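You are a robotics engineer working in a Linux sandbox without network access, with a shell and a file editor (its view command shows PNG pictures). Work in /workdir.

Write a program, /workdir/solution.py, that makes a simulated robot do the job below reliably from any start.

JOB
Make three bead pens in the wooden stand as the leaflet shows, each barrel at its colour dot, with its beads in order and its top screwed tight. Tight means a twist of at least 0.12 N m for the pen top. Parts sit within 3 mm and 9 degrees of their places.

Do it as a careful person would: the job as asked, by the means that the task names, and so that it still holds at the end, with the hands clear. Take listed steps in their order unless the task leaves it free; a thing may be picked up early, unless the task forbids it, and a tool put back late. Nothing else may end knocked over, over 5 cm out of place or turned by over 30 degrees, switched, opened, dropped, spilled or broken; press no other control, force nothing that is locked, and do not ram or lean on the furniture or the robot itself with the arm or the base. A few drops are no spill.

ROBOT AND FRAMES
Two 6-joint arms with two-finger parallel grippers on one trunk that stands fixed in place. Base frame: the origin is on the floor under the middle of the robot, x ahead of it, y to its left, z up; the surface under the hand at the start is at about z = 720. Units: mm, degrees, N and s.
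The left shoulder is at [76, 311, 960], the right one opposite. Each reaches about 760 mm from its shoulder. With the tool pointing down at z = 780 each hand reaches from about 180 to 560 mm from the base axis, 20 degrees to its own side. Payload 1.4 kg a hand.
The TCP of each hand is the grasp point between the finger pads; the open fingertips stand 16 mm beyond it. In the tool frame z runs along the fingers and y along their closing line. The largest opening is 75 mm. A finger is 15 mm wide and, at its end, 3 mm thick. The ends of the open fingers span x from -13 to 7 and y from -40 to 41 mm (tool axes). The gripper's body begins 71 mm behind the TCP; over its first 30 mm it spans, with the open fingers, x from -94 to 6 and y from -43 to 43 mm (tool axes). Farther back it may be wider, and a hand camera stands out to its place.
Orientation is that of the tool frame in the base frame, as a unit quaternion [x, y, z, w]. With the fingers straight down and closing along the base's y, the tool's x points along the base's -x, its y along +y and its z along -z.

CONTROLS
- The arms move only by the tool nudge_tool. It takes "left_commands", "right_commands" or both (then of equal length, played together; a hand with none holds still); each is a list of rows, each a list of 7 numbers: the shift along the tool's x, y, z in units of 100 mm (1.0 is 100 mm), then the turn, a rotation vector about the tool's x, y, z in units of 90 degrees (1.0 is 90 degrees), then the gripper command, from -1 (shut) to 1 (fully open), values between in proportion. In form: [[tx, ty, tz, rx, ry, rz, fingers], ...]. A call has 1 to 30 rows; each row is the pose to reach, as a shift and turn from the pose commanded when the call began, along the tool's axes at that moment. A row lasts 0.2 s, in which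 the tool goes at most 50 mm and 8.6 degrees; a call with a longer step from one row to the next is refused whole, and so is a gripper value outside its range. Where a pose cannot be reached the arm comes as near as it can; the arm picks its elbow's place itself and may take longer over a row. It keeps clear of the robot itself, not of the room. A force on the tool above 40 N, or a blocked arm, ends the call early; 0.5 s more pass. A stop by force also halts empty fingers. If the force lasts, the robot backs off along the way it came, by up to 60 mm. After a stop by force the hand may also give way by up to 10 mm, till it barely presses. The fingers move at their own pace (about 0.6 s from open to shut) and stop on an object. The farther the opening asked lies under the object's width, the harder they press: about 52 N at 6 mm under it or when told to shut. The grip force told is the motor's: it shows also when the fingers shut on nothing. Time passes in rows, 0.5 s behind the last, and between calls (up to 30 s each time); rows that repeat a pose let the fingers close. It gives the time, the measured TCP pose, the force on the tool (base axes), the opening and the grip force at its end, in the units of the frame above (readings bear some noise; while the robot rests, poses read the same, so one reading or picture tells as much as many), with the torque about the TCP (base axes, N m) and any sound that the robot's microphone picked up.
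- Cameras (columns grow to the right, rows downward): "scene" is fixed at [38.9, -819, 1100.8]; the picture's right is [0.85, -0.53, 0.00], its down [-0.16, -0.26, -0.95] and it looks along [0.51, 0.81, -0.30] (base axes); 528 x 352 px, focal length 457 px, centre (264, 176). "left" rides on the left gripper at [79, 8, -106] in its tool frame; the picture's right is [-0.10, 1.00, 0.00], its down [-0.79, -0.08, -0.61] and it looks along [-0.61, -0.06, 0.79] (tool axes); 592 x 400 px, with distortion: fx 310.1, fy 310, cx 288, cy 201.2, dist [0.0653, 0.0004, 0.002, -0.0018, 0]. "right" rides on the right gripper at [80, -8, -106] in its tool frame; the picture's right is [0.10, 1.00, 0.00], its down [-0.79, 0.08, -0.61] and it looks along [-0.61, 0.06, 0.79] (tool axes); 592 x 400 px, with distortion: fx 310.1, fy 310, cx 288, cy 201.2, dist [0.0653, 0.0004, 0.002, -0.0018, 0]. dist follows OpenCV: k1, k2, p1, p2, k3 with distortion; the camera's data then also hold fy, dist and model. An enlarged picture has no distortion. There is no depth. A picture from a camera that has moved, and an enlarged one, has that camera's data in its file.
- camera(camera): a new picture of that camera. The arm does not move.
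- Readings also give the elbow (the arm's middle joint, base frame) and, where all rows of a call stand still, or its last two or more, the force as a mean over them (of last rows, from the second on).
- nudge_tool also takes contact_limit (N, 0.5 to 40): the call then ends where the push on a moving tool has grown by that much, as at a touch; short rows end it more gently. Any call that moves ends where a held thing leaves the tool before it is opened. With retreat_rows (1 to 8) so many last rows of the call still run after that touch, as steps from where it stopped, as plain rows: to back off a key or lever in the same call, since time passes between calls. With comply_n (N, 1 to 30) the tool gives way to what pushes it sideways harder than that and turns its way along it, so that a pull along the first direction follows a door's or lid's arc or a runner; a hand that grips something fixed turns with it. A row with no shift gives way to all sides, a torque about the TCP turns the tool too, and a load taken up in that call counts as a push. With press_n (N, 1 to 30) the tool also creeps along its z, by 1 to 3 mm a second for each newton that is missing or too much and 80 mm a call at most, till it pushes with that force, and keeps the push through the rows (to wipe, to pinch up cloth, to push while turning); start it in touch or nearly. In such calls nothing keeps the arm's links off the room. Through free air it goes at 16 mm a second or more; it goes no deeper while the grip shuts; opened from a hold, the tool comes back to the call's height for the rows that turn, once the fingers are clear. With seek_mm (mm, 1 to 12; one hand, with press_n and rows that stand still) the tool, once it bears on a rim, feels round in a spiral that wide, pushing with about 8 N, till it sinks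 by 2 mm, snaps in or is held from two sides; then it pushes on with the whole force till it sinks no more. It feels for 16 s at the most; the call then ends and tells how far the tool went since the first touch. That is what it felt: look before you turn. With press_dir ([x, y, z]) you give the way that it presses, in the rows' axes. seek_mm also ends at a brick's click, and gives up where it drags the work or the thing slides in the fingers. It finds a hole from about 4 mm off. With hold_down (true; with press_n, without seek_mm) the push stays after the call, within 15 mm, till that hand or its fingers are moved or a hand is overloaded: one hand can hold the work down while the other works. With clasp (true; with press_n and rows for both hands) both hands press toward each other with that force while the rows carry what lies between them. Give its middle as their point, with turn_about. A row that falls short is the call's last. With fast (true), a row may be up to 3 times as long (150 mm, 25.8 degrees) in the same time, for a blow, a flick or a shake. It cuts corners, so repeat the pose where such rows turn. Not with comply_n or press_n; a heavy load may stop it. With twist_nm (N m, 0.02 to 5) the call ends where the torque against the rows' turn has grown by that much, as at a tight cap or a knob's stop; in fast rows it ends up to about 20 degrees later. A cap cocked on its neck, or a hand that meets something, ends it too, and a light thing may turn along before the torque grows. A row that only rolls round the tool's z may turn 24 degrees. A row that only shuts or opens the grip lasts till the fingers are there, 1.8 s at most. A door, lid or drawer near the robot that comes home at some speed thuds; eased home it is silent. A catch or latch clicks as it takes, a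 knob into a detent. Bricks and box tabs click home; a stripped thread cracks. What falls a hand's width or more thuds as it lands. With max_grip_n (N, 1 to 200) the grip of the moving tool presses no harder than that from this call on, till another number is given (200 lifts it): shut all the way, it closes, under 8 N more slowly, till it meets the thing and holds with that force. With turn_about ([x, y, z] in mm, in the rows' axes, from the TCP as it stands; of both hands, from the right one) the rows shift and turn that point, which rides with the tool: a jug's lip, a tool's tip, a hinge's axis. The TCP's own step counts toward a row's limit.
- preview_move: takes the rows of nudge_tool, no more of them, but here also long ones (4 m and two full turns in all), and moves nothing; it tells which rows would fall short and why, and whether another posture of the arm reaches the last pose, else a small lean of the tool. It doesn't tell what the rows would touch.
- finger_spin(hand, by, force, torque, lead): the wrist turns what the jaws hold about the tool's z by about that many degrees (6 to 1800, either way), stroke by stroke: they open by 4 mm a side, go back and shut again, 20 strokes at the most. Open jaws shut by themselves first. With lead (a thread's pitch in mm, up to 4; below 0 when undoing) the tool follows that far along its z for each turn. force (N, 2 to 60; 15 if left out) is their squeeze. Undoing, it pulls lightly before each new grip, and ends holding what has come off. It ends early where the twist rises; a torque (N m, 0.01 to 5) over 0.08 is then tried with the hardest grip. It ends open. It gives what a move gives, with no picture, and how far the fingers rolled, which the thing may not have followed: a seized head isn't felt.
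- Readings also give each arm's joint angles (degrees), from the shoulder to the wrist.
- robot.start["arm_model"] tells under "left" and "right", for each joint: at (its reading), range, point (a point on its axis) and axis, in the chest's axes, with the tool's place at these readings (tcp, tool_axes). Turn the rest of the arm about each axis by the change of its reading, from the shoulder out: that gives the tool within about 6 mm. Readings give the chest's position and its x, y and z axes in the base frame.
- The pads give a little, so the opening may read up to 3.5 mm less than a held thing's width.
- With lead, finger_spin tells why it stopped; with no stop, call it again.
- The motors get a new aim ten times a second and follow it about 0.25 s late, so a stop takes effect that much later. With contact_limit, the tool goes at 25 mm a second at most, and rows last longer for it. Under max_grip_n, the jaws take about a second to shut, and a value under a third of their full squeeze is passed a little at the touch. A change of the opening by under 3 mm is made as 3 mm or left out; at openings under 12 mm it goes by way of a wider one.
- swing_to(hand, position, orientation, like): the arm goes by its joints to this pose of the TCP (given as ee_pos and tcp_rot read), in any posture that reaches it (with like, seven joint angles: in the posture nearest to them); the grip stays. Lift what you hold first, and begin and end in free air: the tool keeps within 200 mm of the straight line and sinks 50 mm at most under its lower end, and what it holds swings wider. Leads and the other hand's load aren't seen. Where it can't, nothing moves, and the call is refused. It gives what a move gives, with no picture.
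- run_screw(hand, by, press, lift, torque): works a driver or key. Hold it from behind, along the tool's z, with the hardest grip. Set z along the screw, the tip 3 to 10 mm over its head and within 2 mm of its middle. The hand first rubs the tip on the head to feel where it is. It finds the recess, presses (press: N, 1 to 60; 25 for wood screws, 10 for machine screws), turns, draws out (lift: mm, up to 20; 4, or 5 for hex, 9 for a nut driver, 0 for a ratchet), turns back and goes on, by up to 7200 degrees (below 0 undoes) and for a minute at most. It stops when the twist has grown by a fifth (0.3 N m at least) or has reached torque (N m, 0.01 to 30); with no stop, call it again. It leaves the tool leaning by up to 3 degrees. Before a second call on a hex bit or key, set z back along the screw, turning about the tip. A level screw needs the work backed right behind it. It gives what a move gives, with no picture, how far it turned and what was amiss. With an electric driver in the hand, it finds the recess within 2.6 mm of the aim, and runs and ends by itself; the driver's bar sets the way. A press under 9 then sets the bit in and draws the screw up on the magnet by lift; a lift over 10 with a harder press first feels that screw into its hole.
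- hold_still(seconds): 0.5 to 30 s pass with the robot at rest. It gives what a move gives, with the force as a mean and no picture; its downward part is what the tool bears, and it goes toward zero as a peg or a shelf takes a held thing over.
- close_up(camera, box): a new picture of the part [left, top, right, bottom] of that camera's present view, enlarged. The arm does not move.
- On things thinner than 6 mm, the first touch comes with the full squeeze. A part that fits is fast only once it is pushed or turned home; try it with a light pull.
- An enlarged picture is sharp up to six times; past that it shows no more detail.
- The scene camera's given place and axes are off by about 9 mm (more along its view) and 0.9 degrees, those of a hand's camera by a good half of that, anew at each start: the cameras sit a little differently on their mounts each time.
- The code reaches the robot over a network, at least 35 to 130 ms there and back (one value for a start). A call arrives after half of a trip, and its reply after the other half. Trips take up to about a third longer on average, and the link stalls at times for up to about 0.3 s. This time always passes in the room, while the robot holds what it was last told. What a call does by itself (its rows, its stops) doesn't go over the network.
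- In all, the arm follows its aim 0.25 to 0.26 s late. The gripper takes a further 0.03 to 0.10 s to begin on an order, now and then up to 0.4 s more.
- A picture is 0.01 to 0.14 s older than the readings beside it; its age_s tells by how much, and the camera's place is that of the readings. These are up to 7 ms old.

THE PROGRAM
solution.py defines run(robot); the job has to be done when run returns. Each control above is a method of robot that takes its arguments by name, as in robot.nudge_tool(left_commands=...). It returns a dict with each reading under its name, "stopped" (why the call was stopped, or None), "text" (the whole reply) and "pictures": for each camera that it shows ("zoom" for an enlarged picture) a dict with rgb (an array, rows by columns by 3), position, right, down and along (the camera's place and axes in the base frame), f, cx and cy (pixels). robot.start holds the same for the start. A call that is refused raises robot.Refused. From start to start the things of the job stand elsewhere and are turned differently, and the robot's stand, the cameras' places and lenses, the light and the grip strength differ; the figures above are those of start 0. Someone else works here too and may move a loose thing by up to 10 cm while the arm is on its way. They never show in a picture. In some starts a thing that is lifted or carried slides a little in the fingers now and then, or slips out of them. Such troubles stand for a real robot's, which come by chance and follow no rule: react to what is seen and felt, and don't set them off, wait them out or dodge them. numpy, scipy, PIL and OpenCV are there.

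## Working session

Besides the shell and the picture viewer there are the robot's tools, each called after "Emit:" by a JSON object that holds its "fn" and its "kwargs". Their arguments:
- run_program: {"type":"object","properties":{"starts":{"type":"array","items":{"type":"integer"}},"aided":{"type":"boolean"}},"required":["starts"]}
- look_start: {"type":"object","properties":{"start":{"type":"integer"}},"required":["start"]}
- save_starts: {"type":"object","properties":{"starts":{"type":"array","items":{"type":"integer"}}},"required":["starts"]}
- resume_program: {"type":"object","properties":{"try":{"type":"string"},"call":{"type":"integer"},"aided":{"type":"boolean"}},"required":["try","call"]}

Start 0 reads:
time_s: 0.0
left_ee_pos: [256.6, 467.4, 995.7]
left_tcp_rot: [-0.006, 1.0, 0.001, 0.001]
left_force: [0.2, 0.2, -0.9]
left_ft_torque: [-0.01, 0.03, 0.01]
left_grip_width: 74.9
left_grip_force: 0.1
left_joint angles: [-34.8, 4.6, 0.0, 96.2, 79.1, 90.1, -34.2]
left_elbow: [94.0, 323.2, 1222.9]
right_ee_pos: [303.7, -134.4, 955.4]
right_tcp_rot: [-0.006, 1.0, 0.004, -0.002]
right_force: [0.1, 0.2, 0.9]
right_ft_torque: [0.01, 0.0, 0.01]
right_grip_width: 74.9
right_grip_force: 0.1
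right_joint angles: [29.7, 13.3, 0.0, 95.4, 71.3, 89.5, 29.1]
right_elbow: [130.0, -259.9, 1217.2]
chest position: [-0.1, 0.1, 959.9]
chest axes: [[1.0, 0.0004, 0.0], [-0.0004, 1.0, 0.0], [0.0, 0.0, 1.0]]
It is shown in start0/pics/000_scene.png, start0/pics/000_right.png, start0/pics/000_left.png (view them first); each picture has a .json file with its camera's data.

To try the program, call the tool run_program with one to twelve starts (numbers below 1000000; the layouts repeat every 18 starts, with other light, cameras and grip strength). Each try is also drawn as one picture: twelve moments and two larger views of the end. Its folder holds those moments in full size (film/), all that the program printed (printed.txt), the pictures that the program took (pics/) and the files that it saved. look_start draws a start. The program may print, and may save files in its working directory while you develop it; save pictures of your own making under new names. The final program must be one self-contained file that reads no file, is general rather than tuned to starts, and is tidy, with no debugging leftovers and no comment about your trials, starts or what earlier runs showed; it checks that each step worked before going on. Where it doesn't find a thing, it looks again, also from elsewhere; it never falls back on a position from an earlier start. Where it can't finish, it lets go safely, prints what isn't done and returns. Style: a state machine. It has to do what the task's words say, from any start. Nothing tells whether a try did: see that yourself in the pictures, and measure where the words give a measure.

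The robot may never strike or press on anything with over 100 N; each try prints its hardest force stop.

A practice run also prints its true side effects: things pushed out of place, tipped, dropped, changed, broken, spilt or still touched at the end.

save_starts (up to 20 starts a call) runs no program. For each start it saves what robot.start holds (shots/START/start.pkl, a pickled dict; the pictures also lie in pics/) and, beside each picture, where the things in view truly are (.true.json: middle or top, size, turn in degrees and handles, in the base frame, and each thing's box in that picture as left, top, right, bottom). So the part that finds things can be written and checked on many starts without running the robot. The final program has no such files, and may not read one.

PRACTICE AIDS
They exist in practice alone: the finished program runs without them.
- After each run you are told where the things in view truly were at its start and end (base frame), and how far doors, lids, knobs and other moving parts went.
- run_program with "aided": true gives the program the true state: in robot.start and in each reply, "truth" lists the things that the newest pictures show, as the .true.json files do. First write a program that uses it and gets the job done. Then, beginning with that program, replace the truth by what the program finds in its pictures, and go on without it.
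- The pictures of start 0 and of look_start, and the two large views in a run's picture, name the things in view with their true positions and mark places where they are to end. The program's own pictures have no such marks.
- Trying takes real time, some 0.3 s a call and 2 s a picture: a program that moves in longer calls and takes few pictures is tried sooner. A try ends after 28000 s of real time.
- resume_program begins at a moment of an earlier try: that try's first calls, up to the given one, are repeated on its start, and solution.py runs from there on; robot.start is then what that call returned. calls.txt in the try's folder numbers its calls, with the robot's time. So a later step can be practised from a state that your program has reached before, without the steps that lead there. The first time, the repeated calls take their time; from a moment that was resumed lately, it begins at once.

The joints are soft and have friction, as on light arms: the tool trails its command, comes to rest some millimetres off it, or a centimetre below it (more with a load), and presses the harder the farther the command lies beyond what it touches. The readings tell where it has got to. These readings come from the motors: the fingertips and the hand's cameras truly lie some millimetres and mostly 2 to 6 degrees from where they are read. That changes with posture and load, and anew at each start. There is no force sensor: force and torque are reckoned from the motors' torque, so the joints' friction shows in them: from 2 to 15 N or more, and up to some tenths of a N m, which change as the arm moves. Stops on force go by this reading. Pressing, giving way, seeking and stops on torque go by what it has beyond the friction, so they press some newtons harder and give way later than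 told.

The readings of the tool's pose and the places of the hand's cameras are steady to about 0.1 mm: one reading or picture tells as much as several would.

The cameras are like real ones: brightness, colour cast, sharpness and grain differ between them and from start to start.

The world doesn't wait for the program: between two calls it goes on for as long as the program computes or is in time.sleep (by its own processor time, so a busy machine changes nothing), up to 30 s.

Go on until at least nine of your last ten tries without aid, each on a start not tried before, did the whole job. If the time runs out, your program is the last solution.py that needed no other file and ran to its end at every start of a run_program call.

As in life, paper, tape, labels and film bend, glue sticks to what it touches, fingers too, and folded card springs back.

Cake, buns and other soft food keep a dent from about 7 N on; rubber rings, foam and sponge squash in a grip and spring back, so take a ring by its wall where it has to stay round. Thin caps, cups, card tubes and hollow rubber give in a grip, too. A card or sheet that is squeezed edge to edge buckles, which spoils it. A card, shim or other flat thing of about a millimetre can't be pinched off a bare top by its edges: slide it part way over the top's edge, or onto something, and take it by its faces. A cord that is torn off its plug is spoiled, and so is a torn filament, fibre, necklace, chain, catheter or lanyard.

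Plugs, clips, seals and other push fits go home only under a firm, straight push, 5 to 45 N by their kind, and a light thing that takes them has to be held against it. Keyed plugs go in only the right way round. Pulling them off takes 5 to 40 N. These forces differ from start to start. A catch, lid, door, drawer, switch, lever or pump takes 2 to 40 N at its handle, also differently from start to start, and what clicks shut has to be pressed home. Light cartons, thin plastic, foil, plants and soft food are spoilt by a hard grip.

```bash
cd /workdir; ls -laR . | head -50; cat start0/pics/*.json; nproc; free -g; python3 -V; pip list 2>/dev/null
```

```text
.:
total 16
drwxr-xr-x  4 agent agent 4096 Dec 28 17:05 .
drwxr-xr-x 22 root  root  4096 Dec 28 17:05 ..
drwxr-xr-x  2 agent agent 4096 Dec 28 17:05 pics
drwxr-xr-x  3 agent agent 4096 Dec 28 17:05 start0

./pics:
total 8
drwxr-xr-x 2 agent agent 4096 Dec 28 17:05 .
drwxr-xr-x 4 agent agent 4096 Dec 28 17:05 ..

./start0:
total 12
drwxr-xr-x 3 agent agent 4096 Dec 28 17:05 .
drwxr-xr-x 4 agent agent 4096 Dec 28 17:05 ..
drwxr-xr-x 2 agent agent 4096 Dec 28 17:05 pics

./start0/pics:
total 968
drwxr-xr-x 2 agent agent   4096 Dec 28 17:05 .
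drwxr-xr-x 3 agent agent   4096 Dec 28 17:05 ..
-rw-r--r-- 1 agent agent    272 Jan  1  1970 000_left.json
-rw-r--r-- 1 agent agent 292427 Jan  1  1970 000_left.png
-rw-r--r-- 1 agent agent    273 Jan  1  1970 000_right.json
-rw-r--r-- 1 agent agent 347803 Jan  1  1970 000_right.png
-rw-r--r-- 1 agent agent    194 Jan  1  1970 000_scene.json
-rw-r--r-- 1 agent agent 327140 Jan  1  1970 000_scene.png
{"position": [176.3, 473.6, 1101.7], "right": [0.087, 0.9962, 0.0029], "down": [0.7873, -0.0706, 0.6125], "along": [0.6104, -0.051, -0.7904], "f": 310.1, "cx": 288.0, "cy": 201.2, "fy": 310.0, "dist": [0.0653, 0.0004, 0.002, -0.0018, 0], "model": "radial", "age_s": 0.028}{"position": [225.0, -143.2, 1062.4], "right": [-0.1082, 0.9941, 0.009], "down": [0.7881, 0.0803, 0.6104], "along": [0.6061, 0.0732, -0.7921], "f": 310.1, "cx": 288.0, "cy": 201.2, "fy": 310.0, "dist": [0.0653, 0.0004, 0.002, -0.0018, 0], "model": "radial", "age_s": 0.033}{"position": [38.9, -819.0, 1100.8], "right": [0.8459, -0.5334, 0.0], "down": [-0.1614, -0.256, -0.9531], "along": [0.5084, 0.8062, -0.3026], "f": 456.7, "cx": 264.0, "cy": 176.0, "age_s": 0.02}2
               total        used        free      shared  buff/cache   available
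Mem:               3           0           3           0           0           3
Swap:              0           0           0
Python 3.13.15
```

View /workdir/start0/pics/000_scene.png

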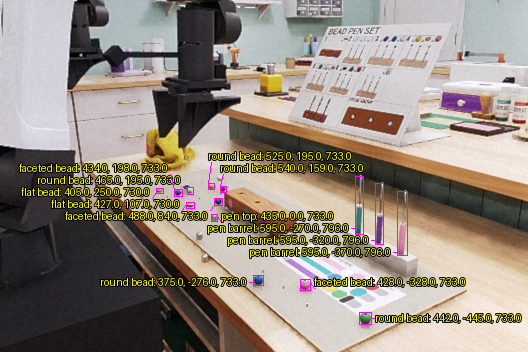

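View /workdir/start0/pics/000_right.png

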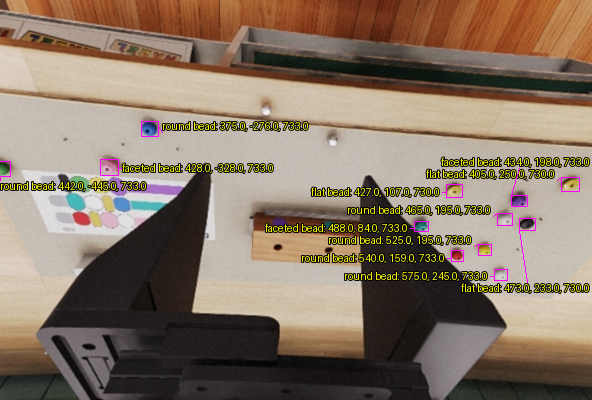

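View /workdir/start0/pics/000_left.png

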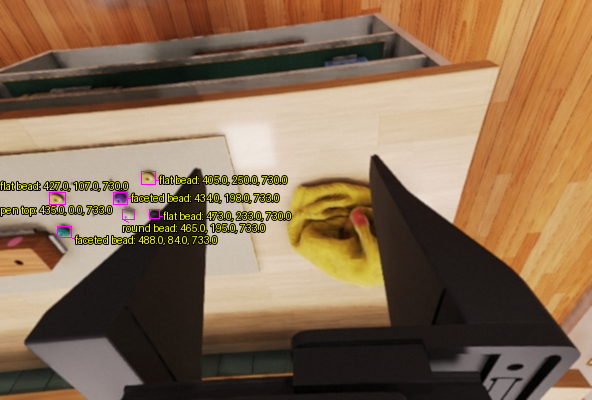

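Emit:
{"fn": "save_starts", "kwargs": {"starts": [0,1,2,3,4,5,6,7,8,9,10,11,12,13,14,15,16,17]}}

```text
shots/0: start.pkl, pics/000_scene.true.json, pics/000_right.true.json, pics/000_left.true.json
shots/1: start.pkl, pics/000_scene.true.json, pics/000_right.true.json, pics/000_left.true.json
shots/2: start.pkl, pics/000_scene.true.json, pics/000_right.true.json, pics/000_left.true.json
shots/3: start.pkl, pics/000_scene.true.json, pics/000_right.true.json, pics/000_left.true.json
shots/4: start.pkl, pics/000_scene.true.json, pics/000_right.true.json, pics/000_left.true.json
shots/5: start.pkl, pics/000_scene.true.json, pics/000_right.true.json, pics/000_left.true.json
shots/6: start.pkl, pics/000_scene.true.json, pics/000_right.true.json, pics/000_left.true.json
shots/7: start.pkl, pics/000_scene.true.json, pics/000_right.true.json, pics/000_left.true.json
shots/8: start.pkl, pics/000_scene.true.json, pics/000_right.true.json, pics/000_left.true.json
shots/9: start.pkl, pics/000_scene.true.json, pics/000_right.true.json, pics/000_left.true.json
shots/10: start.pkl, pics/000_scene.true.json, pics/000_right.true.json, pics/000_left.true.json
shots/11: start.pkl, pics/000_scene.true.json, pics/000_right.true.json, pics/000_left.true.json
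shots/12: start.pkl, pics/000_scene.true.json, pics/000_right.true.json, pics/000_left.true.json
shots/13: start.pkl, pics/000_scene.true.json, pics/000_right.true.json, pics/000_left.true.json
shots/14: start.pkl, pics/000_scene.true.json, pics/000_right.true.json, pics/000_left.true.json
shots/15: start.pkl, pics/000_scene.true.json, pics/000_right.true.json, pics/000_left.true.json
shots/16: start.pkl, pics/000_scene.true.json, pics/000_right.true.json, pics/000_left.true.json
shots/17: start.pkl, pics/000_scene.true.json, pics/000_right.true.json, pics/000_left.true.json
```

Emit:
{"fn": "look_start", "kwargs": {"start": 1}}

```text
time_s: 0.0
left_ee_pos: [356.1, 172.9, 955.7]
left_tcp_rot: [0.005, 1.0, 0.005, 0.004]
left_force: [0.5, 0.0, 0.3]
left_ft_torque: [-0.01, -0.03, 0.02]
left_grip_width: 75.0
left_grip_force: 0.1
left_joint angles: [20.9, 20.1, 0.0, 86.3, 73.4, 90.7, 20.3]
left_elbow: [163.1, 260.9, 1208.0]
right_ee_pos: [324.1, -84.3, 955.5]
right_tcp_rot: [-0.005, 1.0, -0.004, 0.004]
right_force: [0.0, -1.0, 0.1]
right_ft_torque: [0.0, 0.01, 0.0]
right_grip_width: 75.0
right_grip_force: 0.1
right_joint angles: [35.4, 23.1, 0.0, 82.1, 74.6, 90.7, 34.7]
right_elbow: [160.8, -228.0, 1203.0]
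chest position: [0.1, -0.1, 960.0]
chest axes: [[1.0, 0.0004, 0.0], [-0.0004, 1.0, 0.0], [0.0, 0.0, 1.0]]
pictures: runs/002_start1/pics/000_scene.png, runs/002_start1/pics/000_right.png, runs/002_start1/pics/000_left.png
```

```bash
cd /workdir; ls shots/0 shots/0/pics; cat shots/0/pics/000_scene.true.json; echo; python3 -c "
import pickle,pprint
d=pickle.load(open('shots/0/start.pkl','rb'))
for k,v in d.items():
    if k=='pictures':
        for c,p in v.items(): print(c,{a:(b.shape if a=='rgb' else b) for a,b in p.items()})
    else: print(k,':',v)
"; python3 -c "
import numpy,scipy,cv2,PIL; print(numpy.__version__,scipy.__version__,cv2.__version__,PIL.__version__)"; python3 -c "import matplotlib"; python3 -c "import torch"; python3 -c "import sklearn"
```

```text
shots/0:
pics
start.pkl

shots/0/pics:
000_left.json
000_left.png
000_left.true.json
000_right.json
000_right.png
000_right.true.json
000_scene.json
000_scene.png
000_scene.true.json
{"time_s": 0.0, "things": [{"name": "pen barrel", "centre": [595.0, -370.0, 796.0], "size": [10.0, 10.0, 140.0], "yaw": -90.0, "tilt": 0, "foot_top_z": [726.0, 866.0], "box": [397, 191, 407, 255]}, {"name": "round bead", "centre": [465.0, 195.0, 733.0], "size": [16.0, 16.0, 14.0], "yaw": -90.0, "tilt": 0, "foot_top_z": [726.0, 740.0], "box": [187, 187, 193, 194]}, {"name": "faceted bead", "centre": [428.0, -328.0, 733.0], "size": [16.0, 18.0, 14.0], "yaw": 148.0, "tilt": 0, "foot_top_z": [726.0, 740.0], "box": [300, 279, 310, 290]}, {"name": "flat bead", "centre": [405.0, 250.0, 730.0], "size": [18.0, 18.0, 8.0], "yaw": -90.0, "tilt": 0, "foot_top_z": [726.0, 734.0], "box": [156, 188, 163, 193]}, {"name": "round bead", "centre": [540.0, 159.0, 733.0], "size": [16.0, 16.0, 14.0], "yaw": -65.0, "tilt": 0, "foot_top_z": [726.0, 740.0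], "box": [220, 186, 226, 192]}, {"name": "pen barrel", "centre": [595.0, -270.0, 796.0], "size": [10.0, 10.0, 140.0], "yaw": -90.0, "tilt": 0, "foot_top_z": [726.0, 866.0], "box": [355, 176, 363, 234]}, {"name": "round bead", "centre": [375.0, -276.0, 733.0], "size": [16.0, 16.0, 14.0], "yaw": -122.0, "tilt": 0, "foot_top_z": [726.0, 740.0], "box": [253, 275, 263, 285]}, {"name": "flat bead", "centre": [427.0, 107.0, 730.0], "size": [18.0, 18.0, 8.0], "yaw": 34.0, "tilt": 0, "foot_top_z": [726.0, 734.0], "box": [186, 202, 194, 208]}, {"name": "round bead", "centre": [575.0, 245.0, 733.0], "size": [16.0, 16.0, 14.0], "yaw": -3.0, "tilt": 0, "foot_top_z": [726.0, 740.0]}, {"name": "faceted bead", "centre": [488.0, 84.0, 733.0], "size": [16.0, 18.0, 14.0], "yaw": -115.0, "tilt": 0, "foot_top_z": [726.0, 740.0], "box": [214, 198, 222, 205]}, {"name": "pen barrel", "centre": [595.0, -320.0, 796.0], "size": [10.0, 10.0, 140.0], "yaw": -90.0, "tilt": 0, "foot_top_z": [726.0, 866.0], "box": [375, 183, 383, 244]}, {"name": "faceted bead", "centre": [434.0, 198.0, 733.0], "size": [16.0, 18.0, 14.0], "yaw": -176.0, "tilt": 0, "foot_top_z": [726.0, 740.0], "box": [174, 189, 182, 196]}, {"name": "round bead", "centre": [525.0, 195.0, 733.0], "size": [16.0, 16.0, 14.0], "yaw": -90.0, "tilt": 0, "foot_top_z": [726.0, 740.0], "box": [208, 183, 214, 189]}, {"name": "round bead", "centre": [442.0, -445.0, 733.0], "size": [16.0, 16.0, 14.0], "yaw": -83.0, "tilt": 0, "foot_top_z": [726.0, 740.0], "box": [359, 312, 371, 324]}, {"name": "flat bead", "centre": [473.0, 233.0, 730.0], "size": [18.0, 18.0, 8.0], "yaw": 78.0, "tilt": 0, "foot_top_z": [726.0, 734.0]}, {"name": "pen top", "centre": [435.0, 0.0, 733.0], "size": [12.0, 12.0, 14.0], "yaw": 177.0, "tilt": 0, "foot_top_z": [726.0, 739.0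], "box": [211, 214, 217, 221]}]}
stopped : None
text : time_s: 0.0
left_ee_pos: [256.6, 467.4, 995.7]
left_tcp_rot: [-0.006, 1.0, 0.001, 0.001]
left_force: [0.2, 0.2, -0.9]
left_ft_torque: [-0.01, 0.03, 0.01]
left_grip_width: 74.9
left_grip_force: 0.1
left_joint angles: [-34.8, 4.6, 0.0, 96.2, 79.1, 90.1, -34.2]
left_elbow: [94.0, 323.2, 1222.9]
right_ee_pos: [303.7, -134.4, 955.4]
right_tcp_rot: [-0.006, 1.0, 0.004, -0.002]
right_force: [0.1, 0.2, 0.9]
right_ft_torque: [0.01, 0.0, 0.01]
right_grip_width: 74.9
right_grip_force: 0.1
right_joint angles: [29.7, 13.3, 0.0, 95.4, 71.3, 89.5, 29.1]
right_elbow: [130.0, -259.9, 1217.2]
chest position: [-0.1, 0.1, 959.9]
chest axes: [[1.0, 0.0004, 0.0], [-0.0004, 1.0, 0.0], [0.0, 0.0, 1.0]]
time_s : 0.0
left_ee_pos : [256.6, 467.4, 995.7]
left_tcp_rot : [-0.006, 1.0, 0.001, 0.001]
left_force : [0.2, 0.2, -0.9]
left_ft_torque : [-0.01, 0.03, 0.01]
left_grip_width : 74.9
left_grip_force : 0.1
left_joint angles : [-34.8, 4.6, 0.0, 96.2, 79.1, 90.1, -34.2]
left_elbow : [94.0, 323.2, 1222.9]
right_ee_pos : [303.7, -134.4, 955.4]
right_tcp_rot : [-0.006, 1.0, 0.004, -0.002]
right_force : [0.1, 0.2, 0.9]
right_ft_torque : [0.01, 0.0, 0.01]
right_grip_width : 74.9
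right_grip_force : 0.1
right_joint angles : [29.7, 13.3, 0.0, 95.4, 71.3, 89.5, 29.1]
right_elbow : [130.0, -259.9, 1217.2]
chest position : [-0.1, 0.1, 959.9]
chest axes : [[1.0, 0.0004, 0.0], [-0.0004, 1.0, 0.0], [0.0, 0.0, 1.0]]
scene {'position': array([  38.9, -819. , 1100.8]), 'right': array([ 0.8459, -0.5334,  0.    ]), 'down': array([-0.1614, -0.256 , -0.9531]), 'along': array([ 0.5084,  0.8062, -0.3026]), 'f': 456.7, 'cx': 264.0, 'cy': 176.0, 'age_s': 0.02, 'rgb': (352, 528, 3)}
right {'position': array([ 225. , -143.2, 1062.4]), 'right': array([-0.1082,  0.9941,  0.009 ]), 'down': array([0.7881, 0.0803, 0.6104]), 'along': array([ 0.6061,  0.0732, -0.7921]), 'f': 310.1, 'cx': 288.0, 'cy': 201.2, 'fy': 310.0, 'dist': array([ 0.0653,  0.0004,  0.002 , -0.0018,  0.    ]), 'model': 'radial', 'age_s': 0.033, 'rgb': (400, 592, 3)}
left {'position': array([ 176.3,  473.6, 1101.7]), 'right': array([0.087 , 0.9962, 0.0029]), 'down': array([ 0.7873, -0.0706,  0.6125]), 'along': array([ 0.6104, -0.051 , -0.7904]), 'f': 310.1, 'cx': 288.0, 'cy': 201.2, 'fy': 310.0, 'dist': array([ 0.0653,  0.0004,  0.002 , -0.0018,  0.    ]), 'model': 'radial', 'age_s': 0.028, 'rgb': (400, 592, 3)}
arm_model : {'left': {'at': [-34.84, 4.57, 0.0, 96.24, 79.05, 90.08, -34.21], 'range': [[-148.0, 173.0], [-88.0, 118.0], [0.0, 0.0], [2.0, 175.0], [-88.0, 88.0], [2.0, 178.0], [-118.0, 118.0]], 'point': [[60.0, 300.0, -40.9], [76.4, 311.4, 0.0], [76.4, 311.4, 0.0], [93.7, 323.4, 263.2], [300.5, 467.3, 276.1], [333.0, 490.0, 202.2], [300.6, 467.5, 166.8]], 'axis': [[0.0, 0.0, -1.0], [-0.5712, 0.8208, 0.0], [0.0, 0.0, 0.0], [-0.5712, 0.8208, 0.0], [-0.5712, 0.8208, 0.0], [0.8208, 0.5712, 0.0023], [-0.0011, -0.0025, 1.0]], 'slides': [False, False, False, False, False, False, False], 'tcp': [256.8, 467.4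, 35.8], 'tool_axes': [[-0.9999, -0.011, -0.0011], [-0.011, 0.9999, 0.0025], [0.0011, 0.0025, -1.0]]}, 'right': {'at': [29.74, 13.25, 0.0, 95.38, 71.26, 89.49, 29.1], 'range': [[-148.0, 173.0], [-88.0, 118.0], [0.0, 0.0], [2.0, 175.0], [-88.0, 88.0], [2.0, 178.0], [-118.0, 118.0]], 'point': [[60.0, -300.0, -40.9], [77.4, -290.1, 0.0], [77.4, -290.1, 0.0], [129.9, -260.0, 257.0], [348.1, -135.4, 235.6], [382.6, -115.7, 161.6], [348.2, -135.0, 126.3]], 'axis': [[0.0, 0.0, 1.0], [-0.4961, 0.8683, 0.0], [0.0, 0.0, 0.0], [-0.4961, 0.8683, 0.0], [-0.4961, 0.8683, 0.0], [-0.8683, -0.4961, -0.0019], [-0.0028, 0.0086, -1.0]], 'slides': [False, False, False, False, False, False, False], 'tcp': [303.8, -134.4, -4.6], 'tool_axes': [[-0.9999, -0.0112, 0.0027], [-0.0112, 0.9999, 0.0086], [-0.0028, 0.0086, -1.0]]}}
2.3.5 1.16.1 4.12.0 12.3.0Traceback (most recent call last):
  File "<string>", line 1, in <module>
    import matplotlib
ModuleNotFoundError: No module named 'matplotlib'
Traceback (most recent call last):
  File "<string>", line 1, in <module>
    import torch
ModuleNotFoundError: No module named 'torch'
Traceback (most recent call last):
  File "<string>", line 1, in <module>
    import sklearn
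ModuleNotFoundError: No module named 'sklearn'
```

View /workdir/runs/002_start1/pics/000_scene.png

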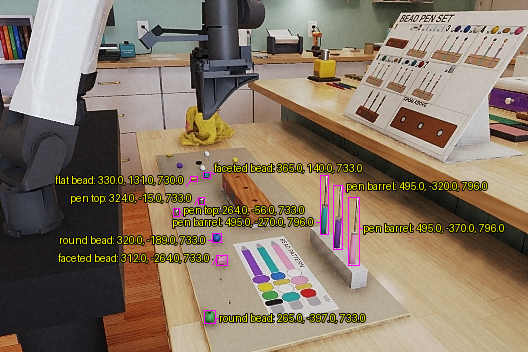

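```bash
cd /workdir; cat > solution.py <<'E'
import numpy as np
def run(robot):
    for box in ([310,15,480,145],[320,15,405,75],[385,25,470,85],[300,60,385,120],[345,85,430,145],[260,230,420,330],[340,165,430,285],[150,170,310,270]):
        r=robot.close_up(camera='scene',box=box)
        print(r['text'], {k:(v if k!='rgb' else v.shape) for k,v in r['pictures']['zoom'].items()})
    for box in ([10,150,230,260],[230,90,390,270],[400,160,592,290]):
        r=robot.close_up(camera='right',box=box)
        print(r['text'], {k:(v if k!='rgb' else v.shape) for k,v in r['pictures']['zoom'].items()})
E
python3 - <<'E'
from PIL import Image
W=Image.new('RGB',(528*3,352*3))
for k in range(2):
    for i in range(9):
        W.paste(Image.open(f'shots/{k*9+i}/pics/000_scene.png'),(i%3*528,i//3*352))
    W.save(f'pics/scenes{k}.png')
E
```

```text
(no output)
```

Emit:
{"fn": "run_program", "kwargs": {"starts": [0], "aided": true}}

```text
start 0: the program ran to its end; ended at 1 s after 11 calls; force stops 0; side effects: none; picture: runs/003_start0/film.png
truly, at the start (base frame, mm): pen barrel middle [595.0, -370.0, 796.0], turned -90.0 degrees; round bead middle [465.0, 195.0, 733.0], turned -90.0 degrees; faceted bead middle [428.0, -328.0, 733.0], turned 148.0 degrees; flat bead middle [405.0, 250.0, 730.0], turned -90.0 degrees; round bead middle [540.0, 159.0, 733.0], turned -65.0 degrees; pen barrel middle [595.0, -270.0, 796.0], turned -90.0 degrees; round bead middle [375.0, -276.0, 733.0], turned -122.0 degrees; flat bead middle [427.0, 107.0, 730.0], turned 34.0 degrees; round bead middle [575.0, 245.0, 733.0], turned -3.0 degrees; faceted bead middle [488.0, 84.0, 733.0], turned -115.0 degrees; pen barrel middle [595.0, -320.0, 796.0], turned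 -90.0 degrees; faceted bead middle [434.0, 198.0, 733.0], turned -176.0 degrees; round bead middle [525.0, 195.0, 733.0], turned -90.0 degrees; round bead middle [442.0, -445.0, 733.0], turned -83.0 degrees; flat bead middle [473.0, 233.0, 730.0], turned 78.0 degrees; pen top middle [435.0, 0.0, 733.0], turned 177.0 degrees
truly, at the end (base frame, mm): pen barrel middle [595.0, -370.0, 796.0], turned -90.0 degrees; round bead middle [465.0, 195.0, 733.0], turned -90.0 degrees; faceted bead middle [428.0, -328.0, 733.0], turned 148.0 degrees; flat bead middle [405.0, 250.0, 730.0], turned -90.0 degrees; round bead middle [540.0, 159.0, 733.0], turned -65.0 degrees; pen barrel middle [595.0, -270.0, 796.0], turned -90.0 degrees; round bead middle [375.0, -276.0, 733.0], turned -122.0 degrees; flat bead middle [427.0, 107.0, 730.0], turned 34.0 degrees; round bead middle [575.0, 245.0, 733.0], turned -3.0 degrees; faceted bead middle [488.0, 84.0, 733.0], turned -115.0 degrees; pen barrel middle [595.0, -320.0, 796.0], turned -90.0 degrees; faceted bead middle [434.0, 198.0, 733.0], turned -176.0 degrees; round bead middle [525.0, 195.0, 733.0], turned -90.0 degrees; round bead middle [442.0, -445.0, 733.0], turned -83.0 degrees; flat bead middle [473.0, 233.0, 730.0], turned 78.0 degrees; pen top middle [435.0, 0.0, 733.0], turned 177.0 degrees
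-0.3026]), 'f': 2679.1, 'cx': -695.2, 'cy': 885.9, 'age_s': 0.03, 'rgb': (352, 528, 3)}
5.87 times; it has an f, cx and cy of its own {'position': array([  38.9, -819. , 1100.8]), 'right': array([ 0.8459, -0.5334,  0.    ]), 'down': array([-0.1614, -0.256 , -0.9531]), 'along': array([ 0.5084,  0.8062, -0.3026]), 'f': 2679.1, 'cx': -196.5, 'cy': 680.5, 'age_s': 0.04, 'rgb': (352, 528, 3)}
5.87 times; it has an f, cx and cy of its own {'position': array([  38.9, -819. , 1100.8]), 'right': array([ 0.8459, -0.5334,  0.    ]), 'down': array([-0.1614, -0.256 , -0.9531]), 'along': array([ 0.5084,  0.8062, -0.3026]), 'f': 2679.1, 'cx': -460.5, 'cy': 533.9, 'age_s': 0.016, 'rgb': (352, 528, 3)}
3.30 times; it has an f, cx and cy of its own {'position': array([  38.9, -819. , 1100.8]), 'right': array([ 0.8459, -0.5334,  0.    ]), 'down': array([-0.1614, -0.256 , -0.9531]), 'along': array([ 0.5084,  0.8062, -0.3026]), 'f': 1507.0, 'cx': 13.2, 'cy': -167.2, 'age_s': 0.016, 'rgb': (352, 528, 3)}
2.93 times; it has an f, cx and cy of its own {'position': array([  38.9, -819. , 1100.8]), 'right': array([ 0.8459, -0.5334,  0.    ]), 'down': array([-0.1614, -0.256 , -0.9531]), 'along': array([ 0.5084,  0.8062, -0.3026]), 'f': 1339.6, 'cx': -90.9, 'cy': 32.3, 'age_s': 0.026, 'rgb': (352, 528, 3)}
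3.30 times; it has an f, cx and cy of its own {'position': array([  38.9, -819. , 1100.8]), 'right': array([ 0.8459, -0.5334,  0.    ]), 'down': array([-0.1614, -0.256 , -0.9531]), 'along': array([ 0.5084,  0.8062, -0.3026]), 'f': 1507.0, 'cx': 376.2, 'cy': 30.8, 'age_s': 0.026, 'rgb': (352, 528, 3)}
2.87 times; it has an f, cx and cy of its own {'position': array([ 225. , -143.2, 1062.4]), 'right': array([-0.108 ,  0.9941,  0.0093]), 'down': array([0.788 , 0.0799, 0.6106]), 'along': array([ 0.6062,  0.0734, -0.7919]), 'f': 888.6, 'cx': 757.0, 'cy': 188.8, 'age_s': 0.025, 'rgb': (399, 592, 3)}
2.23 times; it has an f, cx and cy of its own {'position': array([ 225. , -143.2, 1062.4]), 'right': array([-0.108 ,  0.9941,  0.0093]), 'down': array([0.788 , 0.0799, 0.6106]), 'along': array([ 0.6062,  0.0734, -0.7919]), 'f': 690.9, 'cx': 247.3, 'cy': 246.2, 'age_s': 0.019, 'rgb': (399, 592, 3)}
3.10 times; it has an f, cx and cy of its own {'position': array([ 225. , -143.2, 1062.4]), 'right': array([-0.108 ,  0.9941,  0.0093]), 'down': array([0.788 , 0.0799, 0.6106]), 'along': array([ 0.6062,  0.0734, -0.7919]), 'f': 962.8, 'cx': -319.4, 'cy': 127.2, 'age_s': 0.015, 'rgb': (399, 592, 3)}
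```

View /workdir/pics/scenes0.png

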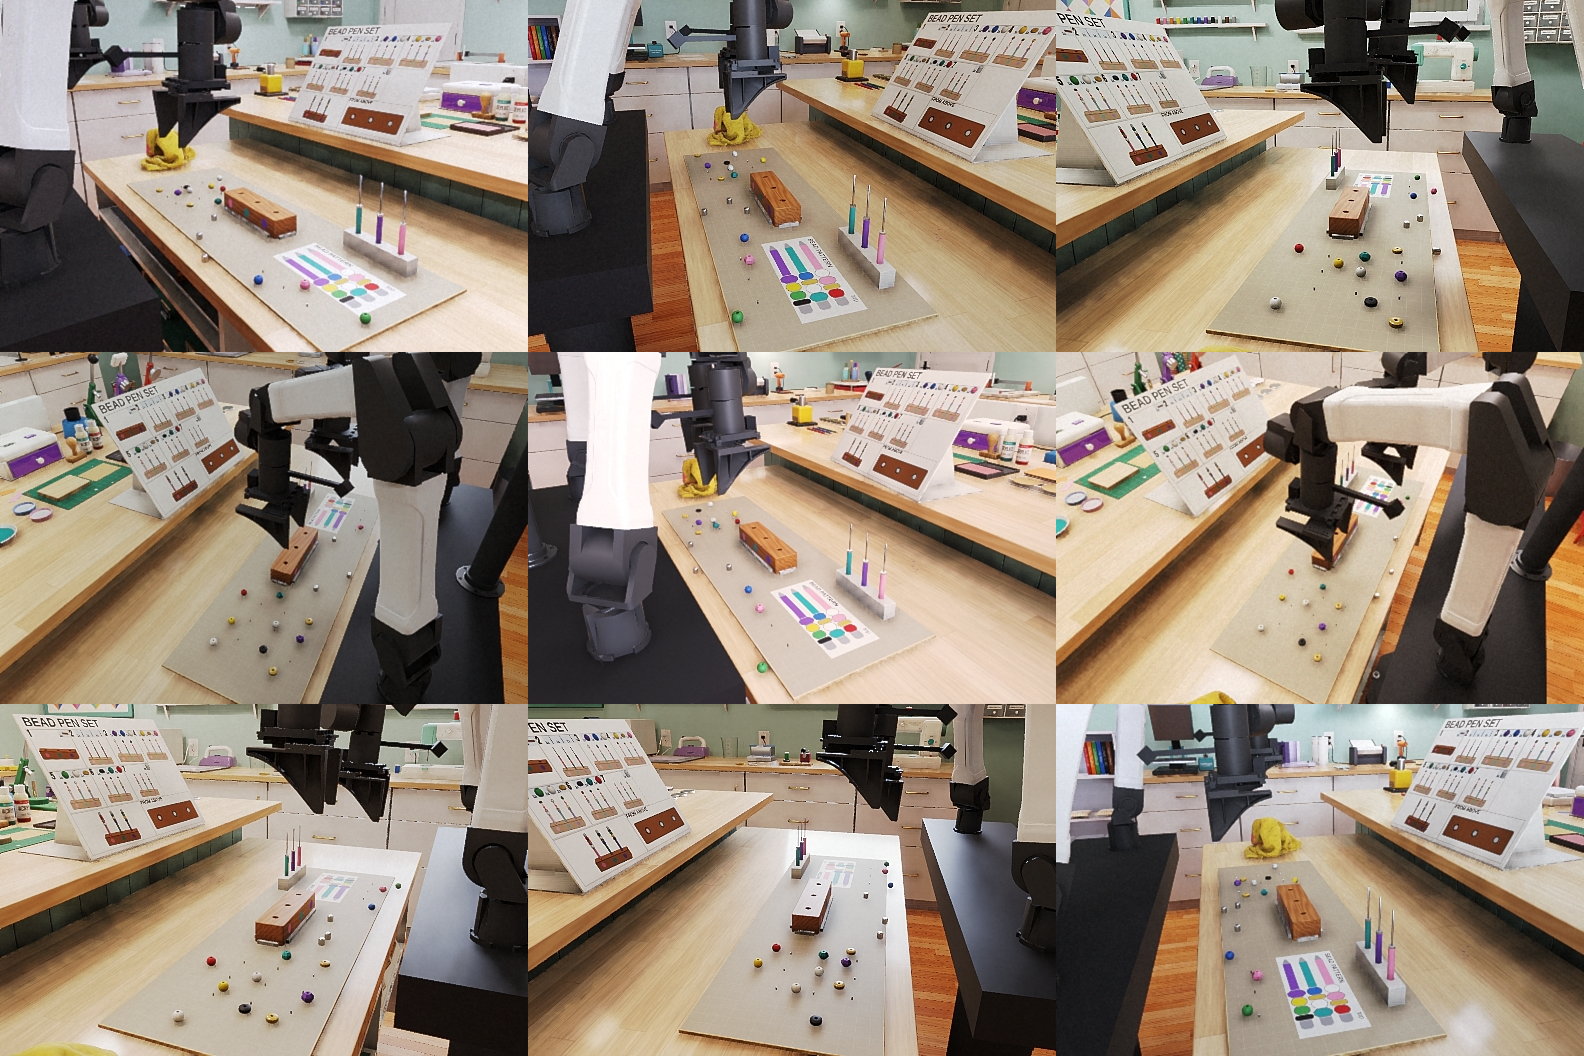

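View /workdir/pics/scenes1.png

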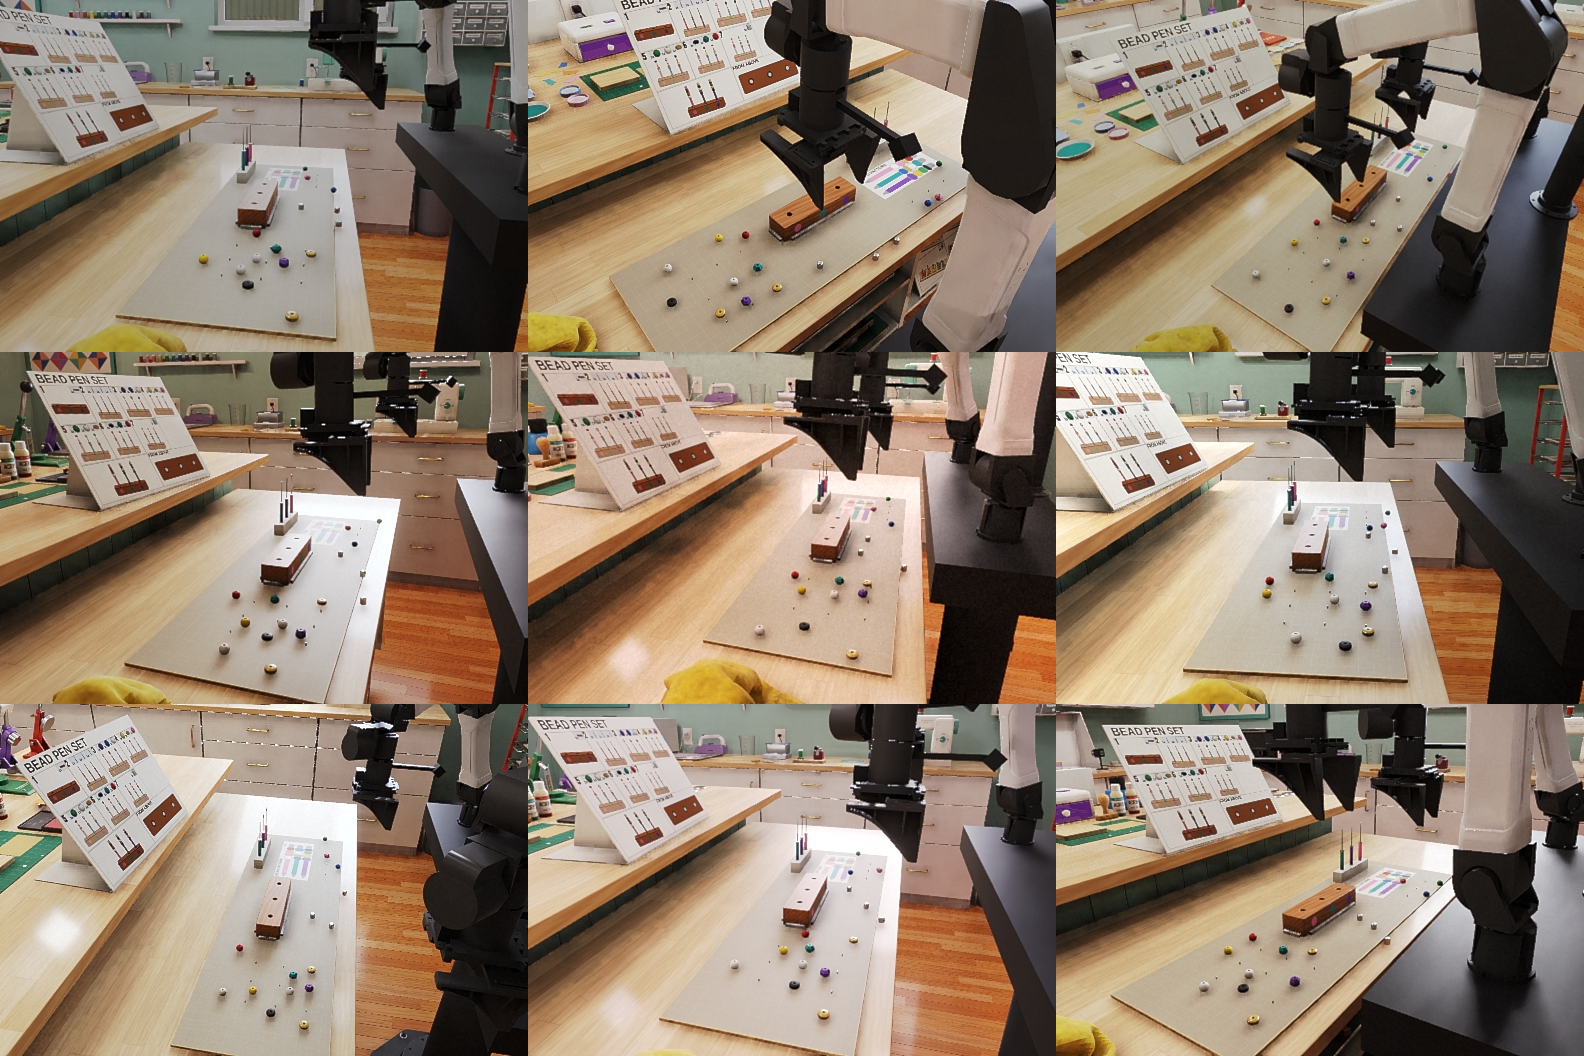

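```bash
cd /workdir; ls runs/003_start0 runs/003_start0/pics; cat runs/003_start0/calls.txt; cat > mont.py <<'E'
import sys
from PIL import Image, ImageDraw
def mont(files,out,cols=3,scale=1.0,label=True):
    ims=[Image.open(f).convert('RGB') for f in files]
    ims=[i.resize((int(i.width*scale),int(i.height*scale)),Image.LANCZOS) if scale!=1 else i for i in ims]
    w=max(i.width for i in ims);h=max(i.height for i in ims)
    rows=(len(ims)+cols-1)//cols
    W=Image.new('RGB',(w*cols,h*rows))
    d=ImageDraw.Draw(W)
    for k,i in enumerate(ims):
        W.paste(i,(k%cols*w,k//cols*h))
        if label: d.text((k%cols*w+2,k//cols*h+2),files[k].split('/')[-1][:-4],fill=(255,0,0))
    W.save(out)
if __name__=='__main__':
    mont(sys.argv[4:],sys.argv[1],int(sys.argv[2]),float(sys.argv[3]))
E
python3 mont.py pics/m.png 3 1 $(ls runs/003_start0/pics/*zoom*.png | head -12)
```

```text
runs/003_start0:
calls.txt
film
film.png
pics
printed.txt
solution.py

runs/003_start0/pics:
000_left.json
000_left.png
000_right.json
000_right.png
000_scene.json
000_scene.png
001_zoom.json
001_zoom.png
002_zoom.json
002_zoom.png
003_zoom.json
003_zoom.png
004_zoom.json
004_zoom.png
005_zoom.json
005_zoom.png
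006_zoom.json
006_zoom.png
007_zoom.json
007_zoom.png
008_zoom.json
008_zoom.png
009_zoom.json
009_zoom.png
010_zoom.json
010_zoom.png
011_zoom.json
011_zoom.png
1 0.1 s close_up
2 0.2 s close_up
3 0.3 s close_up
4 0.4 s close_up
5 0.5 s close_up
6 0.6 s close_up
7 0.7 s close_up
8 0.9 s close_up
9 1.1 s close_up
10 1.2 s close_up
11 1.4 s close_up
```

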